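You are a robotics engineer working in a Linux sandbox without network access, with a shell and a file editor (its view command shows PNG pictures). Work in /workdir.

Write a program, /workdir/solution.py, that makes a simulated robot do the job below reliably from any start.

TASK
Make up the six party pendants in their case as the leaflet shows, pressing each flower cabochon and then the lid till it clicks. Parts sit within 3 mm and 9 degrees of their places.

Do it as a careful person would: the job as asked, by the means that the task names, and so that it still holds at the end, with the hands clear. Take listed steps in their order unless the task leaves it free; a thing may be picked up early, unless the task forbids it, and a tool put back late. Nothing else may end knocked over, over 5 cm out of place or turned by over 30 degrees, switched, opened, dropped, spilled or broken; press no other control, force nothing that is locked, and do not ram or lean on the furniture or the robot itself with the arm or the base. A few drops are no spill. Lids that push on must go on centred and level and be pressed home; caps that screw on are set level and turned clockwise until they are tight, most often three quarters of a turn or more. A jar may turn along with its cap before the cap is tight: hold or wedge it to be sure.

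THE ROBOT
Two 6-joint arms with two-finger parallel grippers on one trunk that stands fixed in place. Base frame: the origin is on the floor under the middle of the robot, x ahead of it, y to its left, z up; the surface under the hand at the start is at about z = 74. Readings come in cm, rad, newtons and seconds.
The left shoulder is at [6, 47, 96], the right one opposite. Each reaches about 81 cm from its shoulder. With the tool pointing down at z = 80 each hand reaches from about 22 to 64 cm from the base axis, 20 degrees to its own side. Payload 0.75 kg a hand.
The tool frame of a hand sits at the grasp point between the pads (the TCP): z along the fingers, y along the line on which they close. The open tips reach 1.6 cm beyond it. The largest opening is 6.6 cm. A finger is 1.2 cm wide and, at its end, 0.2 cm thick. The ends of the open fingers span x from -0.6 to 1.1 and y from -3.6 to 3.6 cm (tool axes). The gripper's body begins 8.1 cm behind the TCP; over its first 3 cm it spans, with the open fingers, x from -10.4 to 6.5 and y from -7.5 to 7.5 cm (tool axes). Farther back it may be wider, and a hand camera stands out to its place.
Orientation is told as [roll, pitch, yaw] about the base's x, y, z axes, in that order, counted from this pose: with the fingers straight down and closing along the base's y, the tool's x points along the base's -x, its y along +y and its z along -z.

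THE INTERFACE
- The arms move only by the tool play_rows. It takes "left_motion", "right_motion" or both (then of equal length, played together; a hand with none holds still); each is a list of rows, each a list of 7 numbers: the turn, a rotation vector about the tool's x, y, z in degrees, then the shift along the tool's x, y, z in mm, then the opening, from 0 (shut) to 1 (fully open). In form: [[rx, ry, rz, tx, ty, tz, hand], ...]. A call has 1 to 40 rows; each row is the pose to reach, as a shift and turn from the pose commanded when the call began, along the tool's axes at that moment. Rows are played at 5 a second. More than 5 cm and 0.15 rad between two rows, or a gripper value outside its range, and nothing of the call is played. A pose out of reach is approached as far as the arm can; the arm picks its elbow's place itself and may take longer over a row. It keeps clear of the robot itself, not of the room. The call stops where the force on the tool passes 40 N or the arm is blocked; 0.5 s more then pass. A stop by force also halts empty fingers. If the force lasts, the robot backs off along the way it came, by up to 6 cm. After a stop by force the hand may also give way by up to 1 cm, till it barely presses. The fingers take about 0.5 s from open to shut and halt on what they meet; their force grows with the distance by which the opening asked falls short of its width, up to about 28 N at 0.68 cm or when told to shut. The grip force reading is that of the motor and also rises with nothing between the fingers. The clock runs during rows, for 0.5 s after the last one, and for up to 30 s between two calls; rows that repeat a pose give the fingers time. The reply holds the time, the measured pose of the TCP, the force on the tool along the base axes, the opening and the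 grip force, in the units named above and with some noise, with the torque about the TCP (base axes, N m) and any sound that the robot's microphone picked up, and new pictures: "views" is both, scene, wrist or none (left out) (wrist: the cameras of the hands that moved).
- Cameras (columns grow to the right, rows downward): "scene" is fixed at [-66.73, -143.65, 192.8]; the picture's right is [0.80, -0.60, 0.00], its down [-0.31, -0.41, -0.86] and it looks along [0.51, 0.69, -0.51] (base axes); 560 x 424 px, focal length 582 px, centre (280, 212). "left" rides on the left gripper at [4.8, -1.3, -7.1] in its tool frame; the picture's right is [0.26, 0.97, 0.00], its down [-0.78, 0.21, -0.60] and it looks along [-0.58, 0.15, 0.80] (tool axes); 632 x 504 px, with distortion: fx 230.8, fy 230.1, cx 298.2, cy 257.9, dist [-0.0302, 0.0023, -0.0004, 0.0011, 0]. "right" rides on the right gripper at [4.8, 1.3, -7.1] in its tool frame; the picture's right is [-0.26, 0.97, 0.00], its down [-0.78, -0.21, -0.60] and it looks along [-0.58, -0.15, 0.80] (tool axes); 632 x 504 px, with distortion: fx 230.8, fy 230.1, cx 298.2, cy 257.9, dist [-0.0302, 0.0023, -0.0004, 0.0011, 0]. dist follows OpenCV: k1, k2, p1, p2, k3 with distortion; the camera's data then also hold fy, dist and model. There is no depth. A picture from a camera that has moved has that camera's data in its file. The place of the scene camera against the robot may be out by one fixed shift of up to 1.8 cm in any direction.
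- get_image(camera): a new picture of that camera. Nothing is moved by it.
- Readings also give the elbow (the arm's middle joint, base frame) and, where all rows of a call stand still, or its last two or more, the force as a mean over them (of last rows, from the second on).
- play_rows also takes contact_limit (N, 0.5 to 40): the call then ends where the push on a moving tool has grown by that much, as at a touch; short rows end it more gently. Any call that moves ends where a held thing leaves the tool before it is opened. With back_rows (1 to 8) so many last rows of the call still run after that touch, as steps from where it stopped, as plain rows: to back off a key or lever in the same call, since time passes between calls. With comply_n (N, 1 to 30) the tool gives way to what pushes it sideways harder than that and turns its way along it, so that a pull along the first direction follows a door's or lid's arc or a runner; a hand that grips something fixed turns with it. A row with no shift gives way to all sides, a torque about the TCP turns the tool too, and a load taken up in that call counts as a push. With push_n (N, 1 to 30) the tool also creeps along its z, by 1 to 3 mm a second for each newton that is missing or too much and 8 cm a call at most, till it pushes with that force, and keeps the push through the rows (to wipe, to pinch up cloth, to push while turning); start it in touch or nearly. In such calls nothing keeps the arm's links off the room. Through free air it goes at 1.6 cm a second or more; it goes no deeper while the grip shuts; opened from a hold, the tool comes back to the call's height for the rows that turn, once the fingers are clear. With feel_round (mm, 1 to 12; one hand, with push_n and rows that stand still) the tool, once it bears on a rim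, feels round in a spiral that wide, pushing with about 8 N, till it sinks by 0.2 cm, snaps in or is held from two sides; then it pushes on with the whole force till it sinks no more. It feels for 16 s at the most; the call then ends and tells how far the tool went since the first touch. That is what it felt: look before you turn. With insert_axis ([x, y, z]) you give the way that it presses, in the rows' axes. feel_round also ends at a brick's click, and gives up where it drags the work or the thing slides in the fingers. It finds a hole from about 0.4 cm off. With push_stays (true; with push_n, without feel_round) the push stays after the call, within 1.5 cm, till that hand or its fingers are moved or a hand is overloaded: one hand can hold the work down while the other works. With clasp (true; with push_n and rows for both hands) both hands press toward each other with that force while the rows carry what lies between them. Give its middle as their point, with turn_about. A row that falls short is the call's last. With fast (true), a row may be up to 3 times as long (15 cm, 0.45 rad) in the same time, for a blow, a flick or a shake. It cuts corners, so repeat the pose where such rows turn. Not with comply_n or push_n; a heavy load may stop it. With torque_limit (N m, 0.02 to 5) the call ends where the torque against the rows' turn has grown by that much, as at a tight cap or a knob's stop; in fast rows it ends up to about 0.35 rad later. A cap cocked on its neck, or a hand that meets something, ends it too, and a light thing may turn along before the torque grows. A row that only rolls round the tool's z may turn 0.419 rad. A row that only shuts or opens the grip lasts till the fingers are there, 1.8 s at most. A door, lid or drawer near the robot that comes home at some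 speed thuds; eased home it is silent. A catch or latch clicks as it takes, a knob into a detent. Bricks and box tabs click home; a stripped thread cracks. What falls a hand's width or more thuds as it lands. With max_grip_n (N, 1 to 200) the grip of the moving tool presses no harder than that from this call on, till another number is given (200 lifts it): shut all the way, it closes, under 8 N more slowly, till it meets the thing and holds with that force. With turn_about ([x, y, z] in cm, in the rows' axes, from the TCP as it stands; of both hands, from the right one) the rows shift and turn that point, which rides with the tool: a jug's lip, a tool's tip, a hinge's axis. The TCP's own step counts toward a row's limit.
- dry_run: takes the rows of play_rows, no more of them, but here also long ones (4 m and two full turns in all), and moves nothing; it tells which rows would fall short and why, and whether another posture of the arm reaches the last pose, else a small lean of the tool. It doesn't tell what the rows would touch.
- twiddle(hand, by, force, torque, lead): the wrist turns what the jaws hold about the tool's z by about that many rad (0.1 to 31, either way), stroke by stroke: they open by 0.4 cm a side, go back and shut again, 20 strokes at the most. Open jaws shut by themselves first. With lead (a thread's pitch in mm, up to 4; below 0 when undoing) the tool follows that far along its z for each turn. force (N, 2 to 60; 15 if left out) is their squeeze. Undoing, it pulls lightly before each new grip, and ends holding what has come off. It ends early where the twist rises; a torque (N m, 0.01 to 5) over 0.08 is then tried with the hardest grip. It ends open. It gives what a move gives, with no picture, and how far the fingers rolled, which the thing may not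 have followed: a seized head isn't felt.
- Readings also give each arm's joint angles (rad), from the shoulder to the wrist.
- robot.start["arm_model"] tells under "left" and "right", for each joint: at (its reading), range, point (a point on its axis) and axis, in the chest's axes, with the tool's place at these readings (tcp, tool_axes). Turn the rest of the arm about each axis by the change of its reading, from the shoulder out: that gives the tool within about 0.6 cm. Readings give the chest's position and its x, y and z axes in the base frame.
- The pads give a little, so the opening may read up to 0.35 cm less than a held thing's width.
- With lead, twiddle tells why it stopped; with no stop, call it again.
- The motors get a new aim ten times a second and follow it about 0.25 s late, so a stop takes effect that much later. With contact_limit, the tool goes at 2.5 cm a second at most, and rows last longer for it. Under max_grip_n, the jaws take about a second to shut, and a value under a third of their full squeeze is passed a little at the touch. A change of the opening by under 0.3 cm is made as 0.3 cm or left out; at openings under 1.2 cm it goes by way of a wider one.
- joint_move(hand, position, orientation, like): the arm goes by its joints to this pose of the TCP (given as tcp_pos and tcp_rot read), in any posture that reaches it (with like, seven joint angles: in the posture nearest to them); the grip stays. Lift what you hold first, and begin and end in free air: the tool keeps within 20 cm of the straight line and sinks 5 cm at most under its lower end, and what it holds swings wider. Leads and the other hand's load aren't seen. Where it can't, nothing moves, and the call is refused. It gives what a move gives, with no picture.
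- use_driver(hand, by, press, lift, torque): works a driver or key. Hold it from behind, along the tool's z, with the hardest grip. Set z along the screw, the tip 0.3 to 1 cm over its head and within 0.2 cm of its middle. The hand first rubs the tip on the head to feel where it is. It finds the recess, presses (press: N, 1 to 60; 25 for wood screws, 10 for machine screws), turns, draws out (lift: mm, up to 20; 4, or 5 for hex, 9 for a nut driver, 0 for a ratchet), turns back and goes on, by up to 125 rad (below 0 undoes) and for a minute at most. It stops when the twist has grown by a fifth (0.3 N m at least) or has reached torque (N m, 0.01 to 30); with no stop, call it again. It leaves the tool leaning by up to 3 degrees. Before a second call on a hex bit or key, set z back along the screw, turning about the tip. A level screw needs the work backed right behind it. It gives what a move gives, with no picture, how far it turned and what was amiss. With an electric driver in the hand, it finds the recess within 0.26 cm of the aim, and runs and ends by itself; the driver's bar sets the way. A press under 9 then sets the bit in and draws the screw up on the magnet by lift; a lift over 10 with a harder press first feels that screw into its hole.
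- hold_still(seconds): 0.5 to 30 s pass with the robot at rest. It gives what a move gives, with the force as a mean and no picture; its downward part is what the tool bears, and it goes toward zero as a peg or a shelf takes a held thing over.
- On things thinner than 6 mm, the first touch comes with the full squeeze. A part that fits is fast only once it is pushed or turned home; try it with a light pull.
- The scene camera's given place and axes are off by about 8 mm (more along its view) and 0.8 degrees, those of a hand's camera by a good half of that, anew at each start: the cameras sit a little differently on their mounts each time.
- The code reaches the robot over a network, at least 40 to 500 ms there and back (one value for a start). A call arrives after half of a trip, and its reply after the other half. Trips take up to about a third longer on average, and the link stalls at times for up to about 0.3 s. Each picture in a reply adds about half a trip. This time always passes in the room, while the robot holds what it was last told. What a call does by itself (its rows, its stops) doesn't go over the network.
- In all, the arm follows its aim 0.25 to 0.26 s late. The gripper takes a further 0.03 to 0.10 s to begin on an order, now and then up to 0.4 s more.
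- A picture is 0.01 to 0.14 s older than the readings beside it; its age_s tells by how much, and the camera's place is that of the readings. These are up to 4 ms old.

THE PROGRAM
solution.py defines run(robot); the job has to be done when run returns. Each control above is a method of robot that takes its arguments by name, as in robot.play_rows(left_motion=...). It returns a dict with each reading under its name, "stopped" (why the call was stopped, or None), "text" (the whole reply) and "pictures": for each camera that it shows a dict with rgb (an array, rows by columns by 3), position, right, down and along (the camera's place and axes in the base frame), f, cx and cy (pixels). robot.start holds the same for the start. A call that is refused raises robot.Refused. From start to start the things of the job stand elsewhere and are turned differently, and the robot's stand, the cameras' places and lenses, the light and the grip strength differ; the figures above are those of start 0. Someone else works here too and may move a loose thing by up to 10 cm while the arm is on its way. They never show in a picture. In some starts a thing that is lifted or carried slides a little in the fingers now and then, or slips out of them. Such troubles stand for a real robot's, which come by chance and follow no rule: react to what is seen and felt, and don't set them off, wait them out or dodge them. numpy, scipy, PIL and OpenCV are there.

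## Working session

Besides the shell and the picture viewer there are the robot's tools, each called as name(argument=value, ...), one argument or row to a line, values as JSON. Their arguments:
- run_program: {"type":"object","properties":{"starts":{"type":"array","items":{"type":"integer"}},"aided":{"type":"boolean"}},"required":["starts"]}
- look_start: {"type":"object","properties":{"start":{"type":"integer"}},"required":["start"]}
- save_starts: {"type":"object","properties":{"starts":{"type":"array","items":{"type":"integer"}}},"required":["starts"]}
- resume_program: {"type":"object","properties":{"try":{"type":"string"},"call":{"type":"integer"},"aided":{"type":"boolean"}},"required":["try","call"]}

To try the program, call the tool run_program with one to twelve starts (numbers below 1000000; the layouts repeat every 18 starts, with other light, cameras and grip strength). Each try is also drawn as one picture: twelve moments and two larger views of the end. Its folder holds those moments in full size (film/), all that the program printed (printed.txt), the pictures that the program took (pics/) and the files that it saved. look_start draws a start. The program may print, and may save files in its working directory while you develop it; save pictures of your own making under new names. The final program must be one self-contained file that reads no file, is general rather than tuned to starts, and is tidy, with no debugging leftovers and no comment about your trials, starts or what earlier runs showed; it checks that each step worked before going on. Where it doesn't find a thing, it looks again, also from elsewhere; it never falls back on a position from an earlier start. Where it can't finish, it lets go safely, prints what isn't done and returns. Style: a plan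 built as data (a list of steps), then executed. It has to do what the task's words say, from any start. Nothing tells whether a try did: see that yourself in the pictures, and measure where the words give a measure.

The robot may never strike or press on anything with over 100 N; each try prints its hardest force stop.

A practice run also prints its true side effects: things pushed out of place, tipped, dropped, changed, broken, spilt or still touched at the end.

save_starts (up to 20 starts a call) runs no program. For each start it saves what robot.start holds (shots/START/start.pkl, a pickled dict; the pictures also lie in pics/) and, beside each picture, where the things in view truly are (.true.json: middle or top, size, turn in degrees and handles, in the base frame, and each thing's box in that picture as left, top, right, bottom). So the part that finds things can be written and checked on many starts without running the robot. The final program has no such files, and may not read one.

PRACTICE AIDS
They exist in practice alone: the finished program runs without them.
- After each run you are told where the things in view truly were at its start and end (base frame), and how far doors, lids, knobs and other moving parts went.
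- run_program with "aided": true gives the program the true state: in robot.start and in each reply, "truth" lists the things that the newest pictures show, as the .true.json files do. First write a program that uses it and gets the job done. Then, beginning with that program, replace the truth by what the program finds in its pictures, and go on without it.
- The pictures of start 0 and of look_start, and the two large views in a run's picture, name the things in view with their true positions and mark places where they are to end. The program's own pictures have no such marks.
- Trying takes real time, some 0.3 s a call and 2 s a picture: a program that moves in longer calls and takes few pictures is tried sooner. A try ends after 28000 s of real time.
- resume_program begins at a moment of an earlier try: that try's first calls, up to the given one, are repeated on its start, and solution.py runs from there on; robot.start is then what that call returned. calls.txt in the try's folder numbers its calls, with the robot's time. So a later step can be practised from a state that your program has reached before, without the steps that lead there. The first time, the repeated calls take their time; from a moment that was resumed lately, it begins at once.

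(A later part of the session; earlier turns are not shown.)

```bash
cd /workdir; cat src/d_arm.py
```

```text
# ---------------------------------------------------------------- where everything is

# What sets a hand apart from its readings: each joint's offset, gain and sag, the pose of the
# arm's base, that of the hand on the wrist, and a small part that changes from place to place.
ARM_SPREAD = np.r_[.03, .025, .025, .05, .035, .08, [.008] * 6, 1e-6, [.01] * 4, 1e-6,
                   .6, .6, 1., .01, .01, .01, .15, .1, .15, [.008] * 3, [.025] * 3, [.001] * 3]
ARM_STATE = {'left': np.arange(36), 'right': np.arange(36, 72)}
BOARD_STATE, CASE_STATE = np.arange(72, 75), np.arange(75, 78)
TABLE_HEIGHT, WORK_AHEAD = 74., 46.


class Estimate:
    """A Kalman filter over both arms' errors, the board's pose before the robot and the case's on the board."""

    def __init__(self):
        self.state = np.zeros(78)
        self.state[BOARD_STATE] = WORK_AHEAD, 0, 0
        self.covariance = np.diag(np.r_[ARM_SPREAD, ARM_SPREAD, [2, 2, .06, .5, .5, .03]] ** 2)

    @property
    def board(self):
        return planar(self.state[BOARD_STATE])

    @property
    def case(self):
        return planar(self.state[CASE_STATE])

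    def loosen(self, indices, spread):
        self.covariance[indices, indices] += np.square(spread)

    def fade(self, indices, spread, kept):
        """Keep only a share of what is known about a passing error."""
        self.state[indices] *= kept
        self.covariance[indices] *= kept
        self.covariance[:, indices] *= kept
        self.loosen(indices, spread * np.sqrt(1 - kept ** 2))

    def update(self, J, x, covariance):
        """Take in a fitted value and covariance of the unknowns J @ state."""
        before = J @ self.covariance @ J.T
        gain = np.linalg.solve(before, J @ self.covariance).T
        self.state = self.state + gain @ x
        self.covariance = self.covariance - gain @ (before - covariance) @ gain.T
        self.covariance = (self.covariance + self.covariance.T) / 2


# ---------------------------------------------------------------- one arm

# The corners of the fingers, of the camera and of the gripper's body, in the hand's frame.
HAND_CORNERS = np.vstack([*on_fingers(FINGER_PIECES[0], 4.), grid((-10.6, 6.3), (-7.5, 7.5), (-9.7, -13.)),
                          grid((3.5, 6.3), (-3., 3.), (-8.,))])
SIDES = {'left': 1, 'right': -1}
CRUISE, STRAIGHT_ELBOW = 4., .38
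STAND_FRONT, LEAFLET_FRONT = 18., 24.
ATTITUDES = np.array([downward(0, 0, 0, yaw, pitch)[:3, :3]
                      for yaw, pitch in grid(np.radians(np.arange(0, 360, 15)), np.linspace(-.7, .7, 15))])
JOINT_SETS = grid(*[(False, True)] * 6)[1:]
STIFFNESS = np.array([4300, 26500, 22700, 1040, 5400, 1040])
JOINT_SCATTER = np.array([.001, .003, .003, .003, .003, .003])
FAR_OFF = np.array([2.5, 2.5, 3, .25, .25, .25])


class Arm:
    """Moves one hand by its true pose in the world, against its joints' friction."""

    def __init__(self, robot, side, estimate):
        self.robot, self.side, self.sign, self.estimate = robot, side, SIDES[side], estimate
        self.indices = np.r_[ARM_STATE[side], BOARD_STATE]
        start = robot.start
        self.shoulder = pose(p=np.add(start['chest position'], start['arm_model'][side]['point'][1]))
        self.base = raised(self.shoulder, TABLE - TABLE_HEIGHT)
        self.read(start)
        picture = start['pictures'][side]
        axes = Rotation.from_matrix(np.transpose([picture[k] for k in ('right', 'down', 'along')]))
        self.mount = inv(self.shoulder @ forward(self.q) @ TIPS) @ pose(axes.as_matrix(), picture['position'])
        self.command, self.grip = self.q, FULL_OPENING
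        self.way = np.zeros(6, int)
        self.learnt = np.zeros((2, 6))
        self.last_look, self.looks = self.q, 0
        self.load = self.held = self.source = None
        self.clicks = 0

    def call(self, control, **arguments):
        try:
            self.read(getattr(self.robot, control)(**arguments))
        except self.robot.Refused as refusal:
            raise Trouble(f'the {self.side} arm refused a move ({refusal})') from None
        self.clicks += any(sound in str(self.reply.get('heard')) for sound in ('snap', 'click'))

    def read(self, reply):
        R = Rotation.from_euler('xyz', reply[self.side + '_tcp_rot']).as_matrix() @ DOWN
        self.q = backward(inv(self.shoulder) @ pose(R, reply[self.side + '_tcp_pos']))
        self.opening = reply[self.side + '_gripper_width']
        self.reply = reply

    def errors(self):
        return self.estimate.state[self.indices]

    def root(self, e):
        return inv(planar(e[36:])) @ self.base @ nudge(e[18:24])

    def hand(self, q=None, errors=None):
        """The hand's true pose at the joint readings q."""
        q, e = self.q if q is None else q, self.errors() if errors is None else errors
        return self.root(e) @ forward(q + self.bending(q, e)) @ TIPS @ nudge(e[24:30] + e[30:36])

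    @staticmethod
    def bending(q, e):
        return e[:6] + e[6:12] * (q - (0, .5, 1.4, 0, 1.2, 0)) + e[12:18] * (levers(q) - (0, .8, .8, 0, 0, 0))

    def rough_joints(self, T):
        e = self.errors()
        return backward(inv(self.root(e)) @ T @ inv(TIPS @ nudge(e[24:30] + e[30:36]))) - e[:6]

    def joints(self, T):
        """The joint readings at which the hand is truly at T."""
        q, e = self.rough_joints(T), self.errors()
        return q + e[:6] - self.bending(q, e)

    def lag(self, q, way):
        """How far friction and weight keep each joint from its command, moving up (0) or down (1) in angle."""
        load = levers(q)
        usual = np.array([(-.002, .007, -.003, -.001, -.003, -.004),
                          (.002, .01 + .04 * load[1], .012, .002, .004, .004)])
        return (usual + self.learnt)[way, np.arange(6)]

    def play(self, commands, grip=None, rest=1, **options):
        """Play joint commands, with as many rows between them as the limits of a row ask for."""
        self.grip = self.grip if grip is None else grip
        commands, queue = np.clip(commands, *JOINT_STOPS), []
        for a, b in zip([self.command, *commands], commands):
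            step = difference(forward(a), forward(b))
            count = int(max(np.linalg.norm(step[:3]) / 4, np.linalg.norm(step[3:]) / .12, abs(b - a).max() / .15)) + 1
            queue += [a + (b - a) * (k + 1) / count for k in range(count)]
        queue += queue[-1:] * rest
        for first in range(0, len(queue), 20):
            part = queue[first:first + 20]
            steps = [difference(forward(self.command), forward(q)) for q in part]
            rows = [[*np.degrees(s[3:]), *(10 * s[:3]), self.grip / FULL_OPENING] for s in steps]
            self.call('play_rows', **{self.side + '_motion': np.array(rows).tolist()}, **options)
            self.command = part[-1]
            if self.reply['stopped'] or 'out of reach' in self.reply['text']:
                self.command = self.q
                raise Trouble(f'the {self.side} arm was held up ({self.reply["stopped"] or "out of reach"})')

    def follow(self, path, moving=None, **options):
        """Go through joint readings, leading each joint by its lag."""
        commands, before = [], self.q
        moving = np.ones(6, bool) if moving is None else moving
        for q in path:
            self.way = np.where(moving & (abs(q - before) > 5e-4), q < before, self.way)
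            commands.append(np.where(moving, q - self.lag(q, self.way), self.command))
            before = q
        self.play(commands, **options)
        self.learnt[self.way, np.arange(6)] += .4 * np.clip(self.q - path[-1], -.01, .01) * moving
        self.learnt = np.clip(self.learnt, -.018, .018)

    def anchor(self, T):
        """Go to T by the joints, which also makes the commanded pose known."""
        q = np.clip(self.joints(T), *JOINT_STOPS)
        tcp = self.shoulder @ forward(q)
        self.call('joint_move', hand=self.side, position=tcp[:3, 3].tolist(),
                  orientation=Rotation.from_matrix(tcp[:3, :3] @ DOWN).as_euler('xyz').tolist(),
                  like=list(self.reply[self.side + '_joint angles']))
        self.command = q

    def back_off(self):
        """Rise from whatever the hand touches."""
        if self.hand()[2, 3] < 2 * CRUISE:
            self.play([self.joints(raised(self.hand(), 4.))])
        self.anchor(raised(self.hand(), 1.))

    def line(self, A, B):
        """Joint readings along the straight way between two hand poses."""
        step = difference(A, B)
        count = int(max(np.linalg.norm(step[:3]) / 2.5, np.linalg.norm(step[3:]) / .1)) + 1
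        return [self.joints(A @ nudge(step * (k + 1) / count)) for k in range(count)]

    def glide(self, T, **options):
        self.follow(self.line(self.hand(), T), **options)

    def travel(self, T, **options):
        """Rise clear of everything, swing over and come down to T."""
        def clear(T):
            return raised(T, max(0, CRUISE - apply(T, HAND_CORNERS)[:, 2].min()))
        here = self.hand()
        a, b = self.joints(clear(here)), self.joints(clear(T))
        count = int(max(distance(here, T) / 3.2, abs(b - a).max() / .1)) + 1
        path = [self.joints(clear(self.hand(a + (b - a) * (k + 1) / count))) for k in range(count)]
        rise = self.line(here, clear(here)) if clear(here)[2, 3] > here[2, 3] else []
        sink = self.line(clear(T), T) if clear(T)[2, 3] > T[2, 3] else []
        self.follow(rise + path + sink, **options)

    def correction(self, miss, J):
        """The joints to move, and their steps: few joints, since each one that moves adds its own scatter."""
        def cost(moving, step):
            straightens = step[2] < min(STRAIGHT_ELBOW - self.q[2], 0)
            terms = J @ step + miss, J * moving * JOINT_SCATTER, step / .1, 1e3 * straightens
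            return sum(np.sum(term ** 2) for term in terms)
        ways = [(moving, np.linalg.lstsq(J * moving, -miss, rcond=None)[0]) for moving in JOINT_SETS]
        return min(ways, key=lambda way: cost(*way))

    def settle(self, goal, tolerance, held=np.eye(4), tries=14):
        """Correct the joints until a frame held in the hand is within a tolerance along and about goal's axes."""
        learnt = self.learnt.copy()
        for attempt in range(tries + 1):
            miss, J = jacobian(lambda q: difference(goal, self.hand(q) @ held) / tolerance, self.q)
            if np.linalg.norm(miss) < 1 + 2 * (attempt / tries) ** 3:
                return
            if attempt == tries or (abs(miss * tolerance) > FAR_OFF).any():
                break
            moving, step = self.correction(miss, J)
            self.follow([self.q + step], moving, rest=0)
        self.learnt = learnt
        raise Trouble(f'the {self.side} hand did not get to its place')

    def room(self, T):
        """How far the joints are inside their ranges at hand poses; below 0 also near the stand or the leaflet."""
        corners = apply(T, HAND_CORNERS)
        x, z = corners[..., 0], corners[..., 2]
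        free = np.minimum(x + self.estimate.state[BOARD_STATE][0] - STAND_FRONT + np.maximum(z - 14, 0),
                          LEAFLET_FRONT + .35 * z - x).min(-1)
        return np.minimum(joint_room(self.rough_joints(T)), free)

    def aim(self, point, away, offsets=((0, 0),), other_hand=None):
        """A cost and the best hand poses for seeing a point from above, from some distance and with offsets."""
        sight = self.mount[:3, :3] @ unit(np.array([0, -.45, 1]))
        extra, R = np.repeat([0, 4, 9], len(ATTITUDES)), np.tile(ATTITUDES, (3, 1, 1))
        seen = self.mount[:3, 3] + (away + extra[:, None]) * sight
        poses = np.array([pose(R, point - np.einsum('kij,kj->ki', R, seen + (x, y, 0))) for x, y in offsets])
        room, swing = self.room(poses).min(0), abs(self.rough_joints(poses[0]) - self.q).max(1)
        corners = apply(poses, HAND_CORNERS)
        low = corners[..., 2].min((0, 2)) < CRUISE - .5
        cost = np.arccos(-(R @ sight)[:, 2]) + .1 * extra + .08 * swing - np.minimum(room, .25) + 9 * (low | (room < 0))
        if other_hand is not None:
            taken = (self.sign * apply(other_hand, HAND_CORNERS)[:, 1]).max() + 5
            cost += np.maximum(taken - (self.sign * corners[..., 1]).min((0, 2)), 0)
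        return cost.min(), poses[:, cost.argmin()]

    def push(self, T, force):
        """Bear down at T with about that many newtons, by bending the soft joints."""
        q = self.joints(T)
        rise = jacobian(lambda q: self.hand(q)[2:3, 3], q)[1][0]
        sag = self.lag(q, (rise > 0).astype(int)) * (np.arange(6) == 1)
        self.play([q - sag - rise * force / STIFFNESS], rest=2)

    def set_grip(self, opening, **options):
        self.play([self.command], grip=opening, rest=1, **options)

    def picture(self):
        self.play([self.command], rest=0, views='wrist')
        return self.reply['pictures'][self.side]

    def view(self):
        view = View(self.picture())
        view.pose = self.hand() @ self.mount
        view.clear[430:] = 0
        for piece in FINGER_PIECES:
            for points in on_fingers(piece, self.opening):
                view.hide(apply(inv(self.mount), points))
        return view

    def find_mount(self):
        """Fit the camera's place on the hand to pictures of the fingers at two openings."""
        def place(x):
            return inv(self.mount @ nudge(x))
        covariance = np.diag([.5] * 3 + [.007] * 3) ** 2
        for narrow in (2.5, 3.5, 1.5):
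            targets = []
            for opening in (narrow, FULL_OPENING):
                self.set_grip(opening)
                targets.append((View(self.picture()), finger_edges(self.opening), place))
            start = explore(targets, covariance, (10, 7, 5, 3))
            x, _, seen, met = fit(targets, covariance, (8, 6, 4, 3, 2, 2), start, noise=.3)
            if met.sum() > .7 * seen.sum():
                self.mount = self.mount @ nudge(x)
                return
            self.glide(pose(p=(2, -4 * self.sign, -2)) @ self.hand())
        raise Trouble(f'the {self.side} camera does not show the fingers')

    def register(self, view, case_edges, content_edges):
        """Refine the estimate by the board's and the case's edges in a view.

        Tells whether the case was met where expected, or None if too little of it shows.
        """
        estimate, moved = self.estimate, np.linalg.norm(self.q - self.last_look)
        estimate.fade(self.indices[30:36], ARM_SPREAD[30:], np.exp(-moved / .25 - .05))
        estimate.loosen(self.indices[:30], ARM_SPREAD[:30] * (.3 * .5 ** self.looks + .002))
        estimate.loosen(CASE_STATE, (.01, .01, .0005))
        self.last_look, self.looks = self.q, self.looks + 1
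        camera, case = self.hand() @ self.mount, estimate.state[CASE_STATE]
        J = np.zeros((9, 78))
        J[:6, self.indices] = jacobian(lambda e: difference(camera, self.hand(errors=e) @ self.mount), self.errors())[1]
        J[6:, CASE_STATE] = np.eye(3)
        targets = [(view, board_edges, lambda x: inv(camera @ nudge(x)))]
        targets += [(view, edges, lambda x: inv(camera @ nudge(x)) @ planar(case + x[..., 6:]))
                    for edges in (case_edges, content_edges)]
        outline = np.vstack([points for _, points, _ in case_edges((inv(estimate.case) @ camera)[:3, 3])])
        in_view = view.shows(view.project(apply(estimate.case, outline))).sum() >= 40
        for attempt in range(3):
            covariance = J @ estimate.covariance @ J.T
            shift, swing = np.diag(covariance)[[0, 1, 2, 6, 7]].sum(), np.diag(covariance)[3:6].sum()
            unsure = attempt == 1 or np.sqrt(swing + shift / camera[2, 3] ** 2) > .025
            used = targets[:1] if attempt == 2 or unsure and not in_view else targets
            start = explore(used, covariance, (12, 8, 5, 3)) if unsure else 0.
            x, after, seen, met = fit(used, covariance, (8, 6, 4, 3, 2, 2)[0 if unsure else 2:], start)
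            if attempt == 2 or not in_view or met[1] > .6 * max(seen[1], 35):
                break
            estimate.loosen(CASE_STATE, (.4, .4, .02))
        estimate.update(J, x, after)
        view.pose = self.hand() @ self.mount
        return attempt < 2 if in_view else None
```

```bash
cd /workdir; cat src/e_parts.py src/f_plan.py
```

```text
# ---------------------------------------------------------------- settings, cabochons and the lid

GRIP_ANGLES, GRIP_PITCHES = np.radians(np.arange(0, 360, 15)), np.arange(-16, 17) / 10
PAD = np.array([(x, 0, -up) for up in np.arange(0, .8, .05) for x in np.linspace(-.417 - .36 * up, .417 + .2 * up, 13)])
DISC = at_height(np.vstack([ring(.4, 4), ring(.75, 8), ring(1.1, 12)]), 0)


class Part:
    """A loose part: an upright prism.  Its frame sits under the middle of its outline.

    It is let go `drop` above its place, within `tolerance`, and then lies `rest` above it, within `play`.
    `pose` is where it was last seen, and `seat` its pose in the case once it is there.
    """
    margin = wall = dome = grip_height = 0.
    small, slack = True, 1.

    def __init__(self, name, outline, symmetry):
        self.name, self.outline = name, outline
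        self.pose = self.seat = self.last_place = None
        self.turns = flat(0, 0, np.arange(symmetry) * 2 * np.pi / symmetry)
        self.points, self.normals = trace(outline, self.margin, 60)
        self.prism = np.vstack([at_height(self.points[::2], z) for z in (0, self.wall)])
        self.body = np.vstack([self.prism, (0, 0, self.wall + self.dome)])
        self.turned_over = pose(turn(0, np.pi), (0, 0, self.wall))
        self.pattern = .6 * DISC[:, :2]

    def lose(self):
        if self.pose is not None:
            self.last_place = self.pose[:2, 3]
        self.pose = self.seat = None

    @property
    def face_down(self):
        return tilt_of(self.pose) > 2

    def lies_at(self, point, within=1.):
        return self.pose is not None and np.linalg.norm(self.pose[:2, 3] - point) < within

    @cached_property
    def dislike(self):
        """What is added to the cost of each arm's grasps, as they have been tried without success."""
        return np.zeros((2, *self.grasps[0].shape[:2]))

    @cached_property
    def pads(self):
        """For each pitch, the hand's pose that brings the pads to the wall, closing along x."""
        R = turn(2, -np.pi / 2) @ DOWN @ turn(1, GRIP_PITCHES)
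        pads = PAD @ np.swapaxes(R, 1, 2)
        heights = self.grip_height - pads[..., 2].min(1)
        touching = pads[..., 2] + heights[:, None] < self.wall
        return pose(R, np.c_[0 * heights, -np.average(pads[..., 1], 1, touching), heights])

    @cached_property
    def grasps(self):
        """The hand's poses in the part's frame by closing angle and pitch, and each angle's width and flaw."""
        middles, widths, flaws = [], [], []
        points, normals = trace(self.outline, self.margin, 360)
        for angle in GRIP_ANGLES:
            R = turn(2, angle)[:2, :2]
            across, along = (points @ R).T
            outward, slope = (normals @ R).T
            lines = np.arange(-.9, .91, .05)
            under = abs(along - lines[:, None]) < .1
            slopes = np.array([np.average(slope + 0 * under, 1, under & (outward * side > 0)) for side in (1, -1)])
            askew = abs(slopes).max(0)
            k = np.argmin(askew + .02 * abs(lines))
            touched = across[abs(along - lines[k]) < .4]
            middle, width = np.array([touched.min() + touched.max(), 2 * lines[k]]) / 2, np.ptp(touched)
            near = [np.ptp(points @ directions(angle + step)) for step in (-.2, 0, .2)]
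            unsteady = max(near[1] - (near[0] + near[2]) / 2 - .002, 0)
            body = abs(self.body[:, :2] @ R - middle)
            over_loop = (body[len(self.prism):] * (1, -1) > (width / 2 + .05, -1.1)).all(1).any()
            middles.append((*(R @ middle), .19 * over_loop))
            widths.append(width)
            flaws.append(np.inf if askew[k] > .33 else 3 * askew[k] + 8 * unsteady + over_loop)
        return pose(turn(2, GRIP_ANGLES), middles)[:, None] @ self.pads, np.array(widths), np.array(flaws)

    def silhouette(self, eyes):
        """The foot's and the shoulder's edges, and for each eye the way round in which they bound the part."""
        wall = np.sign(eyes[..., :2] @ self.normals.T - (self.points * self.normals).sum(1))
        top, bottom = np.sign(eyes[..., 2:] - self.wall), np.sign(-eyes[..., 2:])
        edges = flat_edge(np.tile(self.points, (2, 1)), np.tile(self.normals, (2, 1)),
                          np.repeat([0, self.wall], len(self.points)))
        return *edges, np.concatenate([wall - bottom, top - wall], -1) / 2

    def edges(self, eye):
        """The edges to be seen from an eye; from the side or from behind, the silhouette."""
        if eye[2] > .42 * np.linalg.norm(eye):
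            return self.front_edges(eye)
        points, tangents, ways = self.silhouette(eye)
        return [(self.mix, points[ways != 0], (tangents * ways[:, None])[ways != 0])]

    def walls(self, eye):
        """How far the wall at each point of the outline is turned toward the eye."""
        return ((eye[:2] - self.points) * self.normals).sum(1) / np.linalg.norm(eye)

    def face_score(self, T, views):
        """Above 0 where the part faces the way that a pose says: its front is patterned, its back plain."""
        score = 0
        for view in views:
            up = unit(apply(inv(T), view.pose[None, :3, 3]))[0, 2]
            uv = view.project(apply(T, at_height(self.pattern, self.wall * (up > 0))))
            score += up * np.mean((sample(view.detail, uv) - .22) * view.shows(uv))
        return score

    def paint(self, view, image):
        """Mark the pixels that the part takes up in a view."""
        cv2.fillConvexPoly(image, cv2.convexHull(view.project(apply(self.pose, self.body)).astype(np.int32)), 1)


class Setting(Part):
    margin, wall, grip_height = .25, .83, .33
    drop, rest, tolerance, play = .72, -.08, np.array([.06, .06, .18, .05, .05, .03]), (.2, .2, .2, .1, .1, .15)
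    mix, tint = (GOLD, BRIGHT), Tint(-1.3, .45, 0)
    RING, HOLE = directions(np.linspace(-1.5, 1.5, 11)), directions(np.linspace(-1.2, 1.2, 5))

    def __init__(self, shape):
        super().__init__(shape.name + ' setting', shape.outline, 1)
        self.shape = shape
        self.loop = flat_edge(shape.loop + .367 * self.RING, self.RING, .43)
        self.body = np.vstack([self.body, self.loop[0]])
        self.pattern = np.vstack([self.points - inset * self.normals for inset in (.28, .4)])

    def silhouette(self, eyes):
        points, tangents, ways = super().silhouette(eyes)
        ways = ways * ((points[:, 0] < 0) | (abs(points[:, 1]) > .35))
        shown = np.repeat(self.shows_loop(eyes)[..., None], len(self.RING), -1)
        return np.vstack([points, self.loop[0]]), np.vstack([tangents, self.loop[1]]), np.concatenate([ways, shown], -1)

    @staticmethod
    def shows_loop(eyes):
        return eyes[..., 0] > -.5 * abs(eyes[..., 2])

    def front_edges(self, eye):
        """The rim's outer edge, its inner edge where the wall below it shows, and the loop."""
        points, normals, metal = self.points, self.normals, self.mix
        outer = (points[:, 0] < 0) | (abs(points[:, 1]) > .35)
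        inner = self.walls(eye) < -.2
        found = [(metal, *flat_edge(points[outer], normals[outer], self.wall)),
                 ((BRIGHT, PALE), *flat_edge((points - .19 * normals)[inner], -normals[inner], self.wall))]
        if self.shows_loop(eye):
            found += [(metal, *self.loop), (metal, *flat_edge(self.shape.loop + .16 * self.HOLE, -self.HOLE, .43))]
        return found


class Cabochon(Part):
    margin, wall, dome, grip_height = -.014, .86, .25, .38
    drop, rest, tolerance, play = .74, .13, np.array([.08, .08, .18, .06, .06, .04]), (.2, .2, .55, .2, .2, .15)

    def __init__(self, shape):
        super().__init__(shape.colour + ' cabochon', shape.outline, shape.symmetry)
        self.shape = shape
        self.mix, self.off_board = (tuple(1.2 * unit(rgb - rgb.mean())) for rgb in (shape.rgb, shape.rgb - BOARD_RGB))
        self.tint = Tint(np.arctan2(*chroma(shape.rgb)[::-1]), .25, 0)

    def front_edges(self, eye):
        """The shoulder against the background, and the shoulder and the foot where the wall shows."""
        walls = self.walls(eye)
        kinds = [((self.off_board, BRIGHT), walls < .03, 0, self.wall), ((BRIGHT, DARK), walls > .2, 0, self.wall),
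                 ((self.off_board, DARK), walls > .15, .02, 0)]
        return [((self.mix, *mixes), *flat_edge((self.points - inset * self.normals)[shown], self.normals[shown], z))
                for mixes, shown, inset, z in kinds]


class Lid(Part):
    wall, grip_height, small = 2.26, .9, False
    slack = (1, 2, 2, 1, .5, .3)
    drop, rest, tolerance, play = .94, .06, np.array([.06, .06, .18, .008, .03, .004]), (.2, .2, .3, .02, .06, .02)

    def __init__(self):
        super().__init__('lid', rectangle(CASE_HALF, .2), 2)
        points, normals = trace(rectangle(np.array([2.66, 17.205]), .01), 0, 480)
        denser_at_ends = (np.arange(480) % 3 == 0) | (abs(normals[:, 1]) > .5)
        self.line = points[denser_at_ends], normals[denser_at_ends]

    @cached_property
    def grasps(self):
        offsets, angles = grid(np.arange(-7., 8), (0, np.pi)).T
        widths = np.full(len(offsets), 2 * CASE_HALF[0])
        return flat(0, offsets, angles)[:, None] @ self.pads, widths, .02 * abs(offsets)

    def paint(self, view, image):
        line = view.project(apply(self.pose, at_height(self.line[0], self.wall)))
        cv2.polylines(image, [line.astype(np.int32)], True, 1, 3)

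    def edges(self, eye):
        """Both edges of the gold line on its top, which looks broader from afar."""
        points, normals = self.line
        sight = at_height(points, self.wall) - eye
        blur = .0052 * np.linalg.norm(sight, axis=1) * np.hypot(1, (sight[:, :2] * normals).sum(1) / sight[:, 2])
        half = (.107 ** 4 + blur[:, None] ** 4) ** .25
        return [(GOLD, *flat_edge(points + side * half * normals, side * normals, self.wall)) for side in (1, -1)]


def measure(part, guess, views, spread, widths=(), slack=1e-5, axes=None):
    """Fit a part's pose, which may be off by a spread along and about some axes (or its own).

    Each view may be turned by the slack.  With widths, the part is searched for first.
    Returns the pose and the share of the part's edge points that were met in each view.
    """
    axes = guess @ pose(p=(0, 0, part.wall)) if axes is None else axes
    rest = inv(axes) @ guess

    def placer(k, seen):
        return lambda x: pose(rotation(x[..., 6 + 2 * k:8 + 2 * k] @ np.eye(2, 3))) @ seen @ nudge(x) @ rest
    targets = [(view, part.edges, placer(k, inv(view.pose) @ axes)) for k, view in enumerate(views)]
    covariance = np.diag(np.r_[spread, [slack] * 2 * len(views)]) ** 2
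    starts = [0., explore(targets, covariance, widths, 200)] if widths else [0.]
    fits = [fit(targets, covariance, (3, 2, 2), start, noise=.5) for start in starts]
    x, _, seen, met = max(fits, key=lambda result: result[3].sum())
    return axes @ nudge(x) @ rest, met / np.maximum(seen, 20)


def sight_axes(part, view):
    """Axes on a part whose z runs along the line of sight."""
    point = apply(part.pose, np.array([(0, 0, part.wall)]))[0]
    z = unit(point - view.pose[:3, 3])
    x = unit(np.cross(view.pose[:3, 1], z))
    return pose(np.transpose([x, np.cross(z, x), z]), point)


# ---------------------------------------------------------------- finding and telling the small parts

SHRUNK, EXACT, GROWN, PADDED = range(4)
LEVEL, TILTED = (.15, .15, .02, .002, .002, .06), (.12, .12, .15, .1, .1, .08)


def unexplained(view, known):
    """How vivid and how pale each pixel is, leaving out what the known parts account for."""
    hue, vivid, pale = view.colours
    coloured, metal = np.zeros((2, *hue.shape), np.uint8)
    for part in known:
        part.paint(view, coloured if isinstance(part, Cabochon) else metal)
    coloured, metal = (cv2.dilate(image, np.ones((5, 5))) > 0 for image in (coloured, metal))
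    golden = np.cos(hue - Setting.tint.hue) > .75
    return vivid * ~(coloured | metal & golden), pale * ~(coloured | metal)


def find_spots(views, ground, known):
    """The places where the views show small unknown things that stand out, the clearest first."""
    chart = Chart(.3, 4)
    points, margin = chart.points, beyond(chart.points, BOARD_HALF)
    bare = (ground(points[:, None, :2] + grid((-2.2, 2.2), (-2.2, 2.2))) == 0).all(1) | (abs(margin + 1.5) < 1)
    total, weights = np.zeros((2, len(points)))
    for view in views:
        uv, sight = view.project(points), unit(points - view.pose[:3, 3])
        foot = points + sight * (TABLE - .3) / sight[:, 2:]
        over_table = (beyond(foot, BOARD_HALF) > .3) & (margin > .2)
        useful = view.shows(uv) & (foot[:, 0] > TABLE_EDGE) & ((margin < -.7) | over_table)
        weight = useful * sight[:, 2] ** 6 * (1.15 + sight[:, 2])
        vivid, pale = unexplained(view, known)
        total, weights = total + weight * (sample(vivid, uv) + bare * sample(pale, uv)), weights + weight
    share, covered = (cv2.GaussianBlur((amount / (weights + .003)).reshape(chart.shape), (0, 0), .6 * chart.scale)
                      for amount in (total, weights))
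    score = share / np.maximum(covered, .6) * (points[:, 0] < LEAFLET_FRONT - 1).reshape(chart.shape)
    cells = np.argwhere((score == cv2.dilate(score, np.ones((15, 15)))) & (score > .22))
    return chart.place(cells[np.argsort(-score[tuple(cells.T)])])


def outline_score(part, poses, views, width):
    """For many poses: how well the part's silhouette bounds its colour or its glare in the views, from 0 to 1."""
    total, count = np.zeros((2, len(poses)))
    for view in views:
        seen = inv(view.pose) @ poses
        points, tangents, ways = part.silhouette(inv(seen)[:, :3, 3])
        uv, normal = view.across(seen, points, tangents)
        images = np.dstack([view.layer(part.tint._replace(glare=glare), .5 * width) for glare in (0, .9)])
        rise = sample(images, uv + width * normal) - sample(images, uv - width * normal)
        ways = ways * view.shows(uv)
        total, count = total + (rise * ways[..., None]).max(-1).sum(1), count + np.maximum(abs(ways).sum(1), 45)
    return total / count


def resting_poses(part, point, ground, random, count=800):
    """Many ways in which a part may rest near a point: level, on its side, leaning on a step, sunk into the case."""
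    nearby = ring(2.5, 24)
    levels = ground(point + nearby)
    anyhow = random.uniform(0, 2 * np.pi, count)
    kinds = [(np.zeros(count), anyhow, 0, 0), (np.full(count, np.pi / 2), anyhow, 0, 0)]
    if np.ptp(levels) > .3:
        downhill = np.arctan2(*(-levels @ nearby)[::-1]) + .35 * random.normal(size=count)
        kinds += [(random.uniform(*tilts, count), downhill, 1.3, 0) for tilts in ((.15, .5), (.5, .95))]
    if ground(point) > CASE_RIM:
        kinds += [(random.uniform(0, .4, count), anyhow, 0, .35)]
    for tilt, way, ahead, sunk in kinds:
        places = point + .3 * random.normal(size=(count, 2))
        R = turn(2, way) @ turn(1, tilt) @ turn(2, random.uniform(0, 2 * np.pi, count))
        heights = ground(places + ahead * directions(way)) - (R[:, 2] @ part.body.T).min(1) - sunk
        yield pose(R, np.c_[places - R[:, :2, 2] * part.wall / 2, heights])


def unsupported(part, T, ground):
    """How far a pose is from resting on the ground; a leaning part has to touch both levels of a step."""
    points = apply(T, np.vstack([part.body, DISC]))
    levels = np.where(points[:, 2] < ground(points) - .6, ground(points, SHRUNK), ground(points))
    gaps = points[:, 2] - levels
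    if levels.min() > CASE_RIM or not .27 < abs(T[2, 2]) < (.995 if T[2, 2] > 0 else .98):
        return abs(gaps[:len(part.prism)].min())
    upper = levels > levels.min() + .3
    return max(abs(gaps[upper].min()), abs(gaps[~upper].min())) if upper.any() else .7


def climb(part, poses, views, spread, random):
    """Get from many poses to the one whose silhouette suits the views best."""
    for k, (width, kept) in enumerate(((5, 20), (4, 10), (3, 6), (2, 3), (2, 1))):
        best = poses[np.argsort(-outline_score(part, poses, views, width))[:kept]]
        steps = random.normal(size=(250, 6)) * spread * .7 ** k
        steps[:70, 5] += 2 * np.pi * random.integers(part.shape.symmetry, size=70) / part.shape.symmetry
        poses = np.vstack([best, best[random.integers(kept, size=len(steps))] @ nudge(steps)])
    return best[0]


def recognise(parts, point, ground, views, known):
    """The ways in which the parts fit what lies near a point: (score, part, pose), the best first."""
    places = point + grid(*[np.arange(-2, 2.1, .2)] * 2)
    discs = at_height(places, ground(places) + .6)[:, None] + DISC
    bare = (beyond(discs, BOARD_HALF) < -.5) & (ground(discs) == 0)
    vivid = sum(weight * sample(image, view.project(discs))
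                for view in views for weight, image in zip((1, bare), unexplained(view, known))).mean(1)
    if vivid.max() < .2 * len(views):
        return []
    middle, found, random = vivid > .9 * vivid.max(), [], np.random.default_rng(0)
    for part in parts:
        if max(sample(view.layer(part.tint), view.project(discs[middle])).mean() for view in views) > .1:
            for poses in resting_poses(part, places[middle].mean(0), ground, random):
                spread = LEVEL if tilt_of(poses[0]) == 0 else TILTED
                T = climb(part, poses, views, np.array(spread) * (1, 1, 1, 1.3, 1.3, 2), random)
                if outline_score(part, T[None], views, 2)[0] > .4:
                    T, met = measure(part, T, views, spread, (2, 1.5, 1), slack=.003)
                    if part.face_score(T, views) < 0:
                        T, met = measure(part, T @ part.turned_over, views, TILTED, (2, 1.5, 1), slack=.003)
                    doubt = .5 * max(unsupported(part, T, ground) - .2, 0) + .08 * (spread is TILTED)
                    found.append((outline_score(part, T[None], views, 2)[0] + met.mean() - doubt, part, T))
        for view in views:
            view.layers.clear()
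    return sorted(found, key=lambda way: -way[0])


# ---------------------------------------------------------------- choosing grasps and ways

class Ground:
    """The height of the table and of what stands on it, also with the things shrunk or grown by a margin."""
    CHART = Chart(0, 5)

    def __init__(self, case, parts):
        points = self.CHART.points
        heights = np.select([beyond(apply(inv(case), points), CASE_HALF) < 0, beyond(points, BOARD_HALF) < 0],
                            [INSERT_TOP, 0], TABLE).reshape(self.CHART.shape).astype(np.float32)
        for part in parts:
            body = apply(part.pose, part.body)
            hull = cv2.convexHull(self.cells(body)[:, ::-1].astype(np.int32))
            cover = cv2.fillConvexPoly(np.full_like(heights, TABLE), hull, body[:, 2].max())
            heights = np.maximum(heights, cover)
        small, medium, large = (cv2.getStructuringElement(cv2.MORPH_ELLIPSE, (size, size)) for size in (3, 5, 7))
        self.maps = {SHRUNK: cv2.erode(heights, medium), EXACT: heights,
                     GROWN: cv2.dilate(heights, small), PADDED: cv2.dilate(heights, large)}

    def cells(self, points):
        cells = np.round((points[..., :2] - Chart.CORNER) * self.CHART.scale).astype(int)
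        return np.clip(cells, 0, np.subtract(self.CHART.shape, 1))

    def __call__(self, points, margin=EXACT):
        cells = self.cells(points)
        return self.maps[margin][cells[..., 0], cells[..., 1]]

    def free_spots(self):
        """Places on the board with room for a small part."""
        spots = grid(np.arange(-13.3, 11, 1.25), np.arange(-30., 31, 3))
        rings = [self(spots[:, None] + ring(radius, 18)) for radius in (.5, 1.6, 2.3)]
        return spots[(rings[0] == 0).all(1) & (rings[1] == 0).all(1) & (rings[2] <= 0).all(1)]


FINGER_POINTS = np.array([(x, y, -up) for up in (0, .4, .9, 1.5, 2.2, 3, 4.6)
                          for x in np.linspace(-.417 - .36 * up, .545 + .205 * up, 3)
                          for y in (.1 * up, .222 + .42 * up)])
FINGER_GAP, REGRASP, SAFE_TILT, LARGEST_TILT = 1., 1., .45, 1.
CLEARANCE, HIGHEST_GRIP, LEANING = .12, .27, .12


def clearance(poses, openings, ground, margin):
    """How far the fingers and the gripper's body stay above the ground."""
    fingers = FINGER_POINTS + np.broadcast_to(openings, poses.shape[:-2])[..., None, None] * (0, .5, 0)
    body = np.broadcast_to(HAND_CORNERS[-12:], (*poses.shape[:-2], 12, 3))
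    points = apply(poses, np.concatenate([fingers, fingers * (1, -1, 1), body], -2))
    return (points[..., 2] - ground(points, margin)).min(-1)


def effort(arm, poses, openings, ground):
    """How awkward hand poses are; infinite where they are out of reach or the hand would hit something."""
    lean, room = np.arccos(np.clip(-poses[..., 2, 2], -1, 1)), arm.room(poses)
    slant = np.arccos(np.clip(poses[..., 2, :3] @ unit(arm.mount[:3, 3]), -1, 1))
    cost = (.7 * lean + 2 * np.maximum(lean - .5, 0) + np.maximum(slant - .7, 0)
            + 2.5 * np.maximum(.3 - room, 0) + 8 * np.maximum(.1 - room, 0))
    fine = (room > 0) & (lean < .92)
    cost[~fine] = np.inf
    openings = np.broadcast_to(openings, cost.shape)
    tight, loose = (clearance(poses[fine], openings[fine], ground, margin) for margin in (GROWN, PADDED))
    cost[fine] += np.where(tight < 0, np.inf, 10 * np.maximum(CLEARANCE - tight, 0) + .4 * (loose < CLEARANCE - .01))
    return cost


Move = namedtuple('Move', 'arm grasp width stop turn')


def pick_efforts(part, lying, openings, arms, ground):
    """The hand's pose at each grasp, a little higher where the fingers need it, and each arm's effort for it."""
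    grasps, _, flaws = part.grasps
    lifts = np.clip(CLEARANCE - clearance(lying @ grasps, openings, ground, 1), 0, HIGHEST_GRIP)
    holds = flat(0, 0, z=lifts) @ lying @ grasps
    efforts = np.array([effort(arm, holds, openings, ground) for arm in arms])
    return holds, efforts + flaws[:, None] * (1 + abs(GRIP_PITCHES)) + 5 * lifts + part.dislike


def detours(part, picks, puts, arms, ground):
    """The best moves that end on the board: (cost, arm and grasp, the hand's pose at the end).

    A part is laid flat there; one that lies face down is rather stood on its edge.
    """
    _, widths, flaws = part.grasps
    spots, count = ground.free_spots(), len(GRIP_ANGLES)
    stops = flat(*spots.T[..., None], GRIP_ANGLES)[:, :, None] @ part.pads
    visits = np.float32([[effort(arm, spot, widths.max() + FINGER_GAP, ground) for spot in stops] for arm in arms])
    # The axes are the arm, the spot, the part's yaw there, the closing angle and the pitch.
    visits = visits[:, :, np.add.outer(range(count), range(count)) % count]
    onward = puts
    for _ in range(2):
        lying = (visits + np.float32(onward + flaws[:, None])[:, None, None]).min((0, 3, 4))
        ways = visits + lying[..., None, None] + REGRASP
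        onward = np.minimum(puts, ways.min((1, 2)))
    # What is let go at a tilt may topple or roll, and so wants room around it.
    cramped = (ground(spots[:, None] + ring(4.5, 36)) != 0).any(1)
    risks = (2 * cramped + 4 * (beyond(spots, BOARD_HALF) > -5))[:, None, None, None].astype(np.float32)
    tilts = abs(np.subtract.outer(GRIP_PITCHES, GRIP_PITCHES))
    choices = [(ways + risk, np.where(tilts < most, 2.5 * tilts, np.inf) + 30 * part.face_down)
               for risk, most in ((0, SAFE_TILT), (risks, LARGEST_TILT))]
    if part.face_down:
        from_above = visits[..., GRIP_PITCHES == 0].min(0)
        choices.append((visits + from_above + risks, np.where(tilts > 1.35, 20 * abs(tilts - 1.65), np.inf)))
    for ways, tilt_costs in choices:
        total = picks[..., None] + ways.min((1, 2))[:, :, None] + tilt_costs
        a, i, p, laid = np.unravel_index(total.argmin(), total.shape)
        spot, yaw = np.unravel_index(ways[a, :, :, i, laid].argmin(), lying.shape)
        yield total.min(), (a, i, p), stops[spot, (i + yaw) % count, laid]


def plan_move(part, goal, arms, ground):
    """The next grasp on the part's way to its goal, and where to put it down if it cannot get there in one."""
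    grasps, widths, flaws = part.grasps
    openings = np.minimum(widths + FINGER_GAP, FULL_OPENING)[:, None]
    lying = part.pose @ part.turned_over if part.face_down else part.pose
    holds, picks = pick_efforts(part, lying, openings, arms, ground)
    endings = np.array([effort(arm, (goal @ part.turns)[:, None, None] @ grasps, openings, ground) for arm in arms])
    puts = endings.min(1) + 3 * flaws[:, None]
    direct = picks + puts + (np.inf if part.small and tilt_of(part.pose) > LEANING else 0)
    moves = [(direct.min(), np.unravel_index(direct.argmin(), direct.shape), None)]
    if part.small and direct.min() > REGRASP + .3:
        moves += detours(part, picks, puts, arms, ground)
    cost, (a, i, p), stop = min(moves, key=lambda move: move[0])
    if not np.isfinite(cost):
        part.lose()
        raise Trouble(f'no grasp leads the {part.name} to its place')
    part.dislike[a, i] += .5
    return Move(arms[a], inv(part.pose) @ holds[i, p], widths[i], stop, part.turns[endings[a, :, i, p].argmin()])
```

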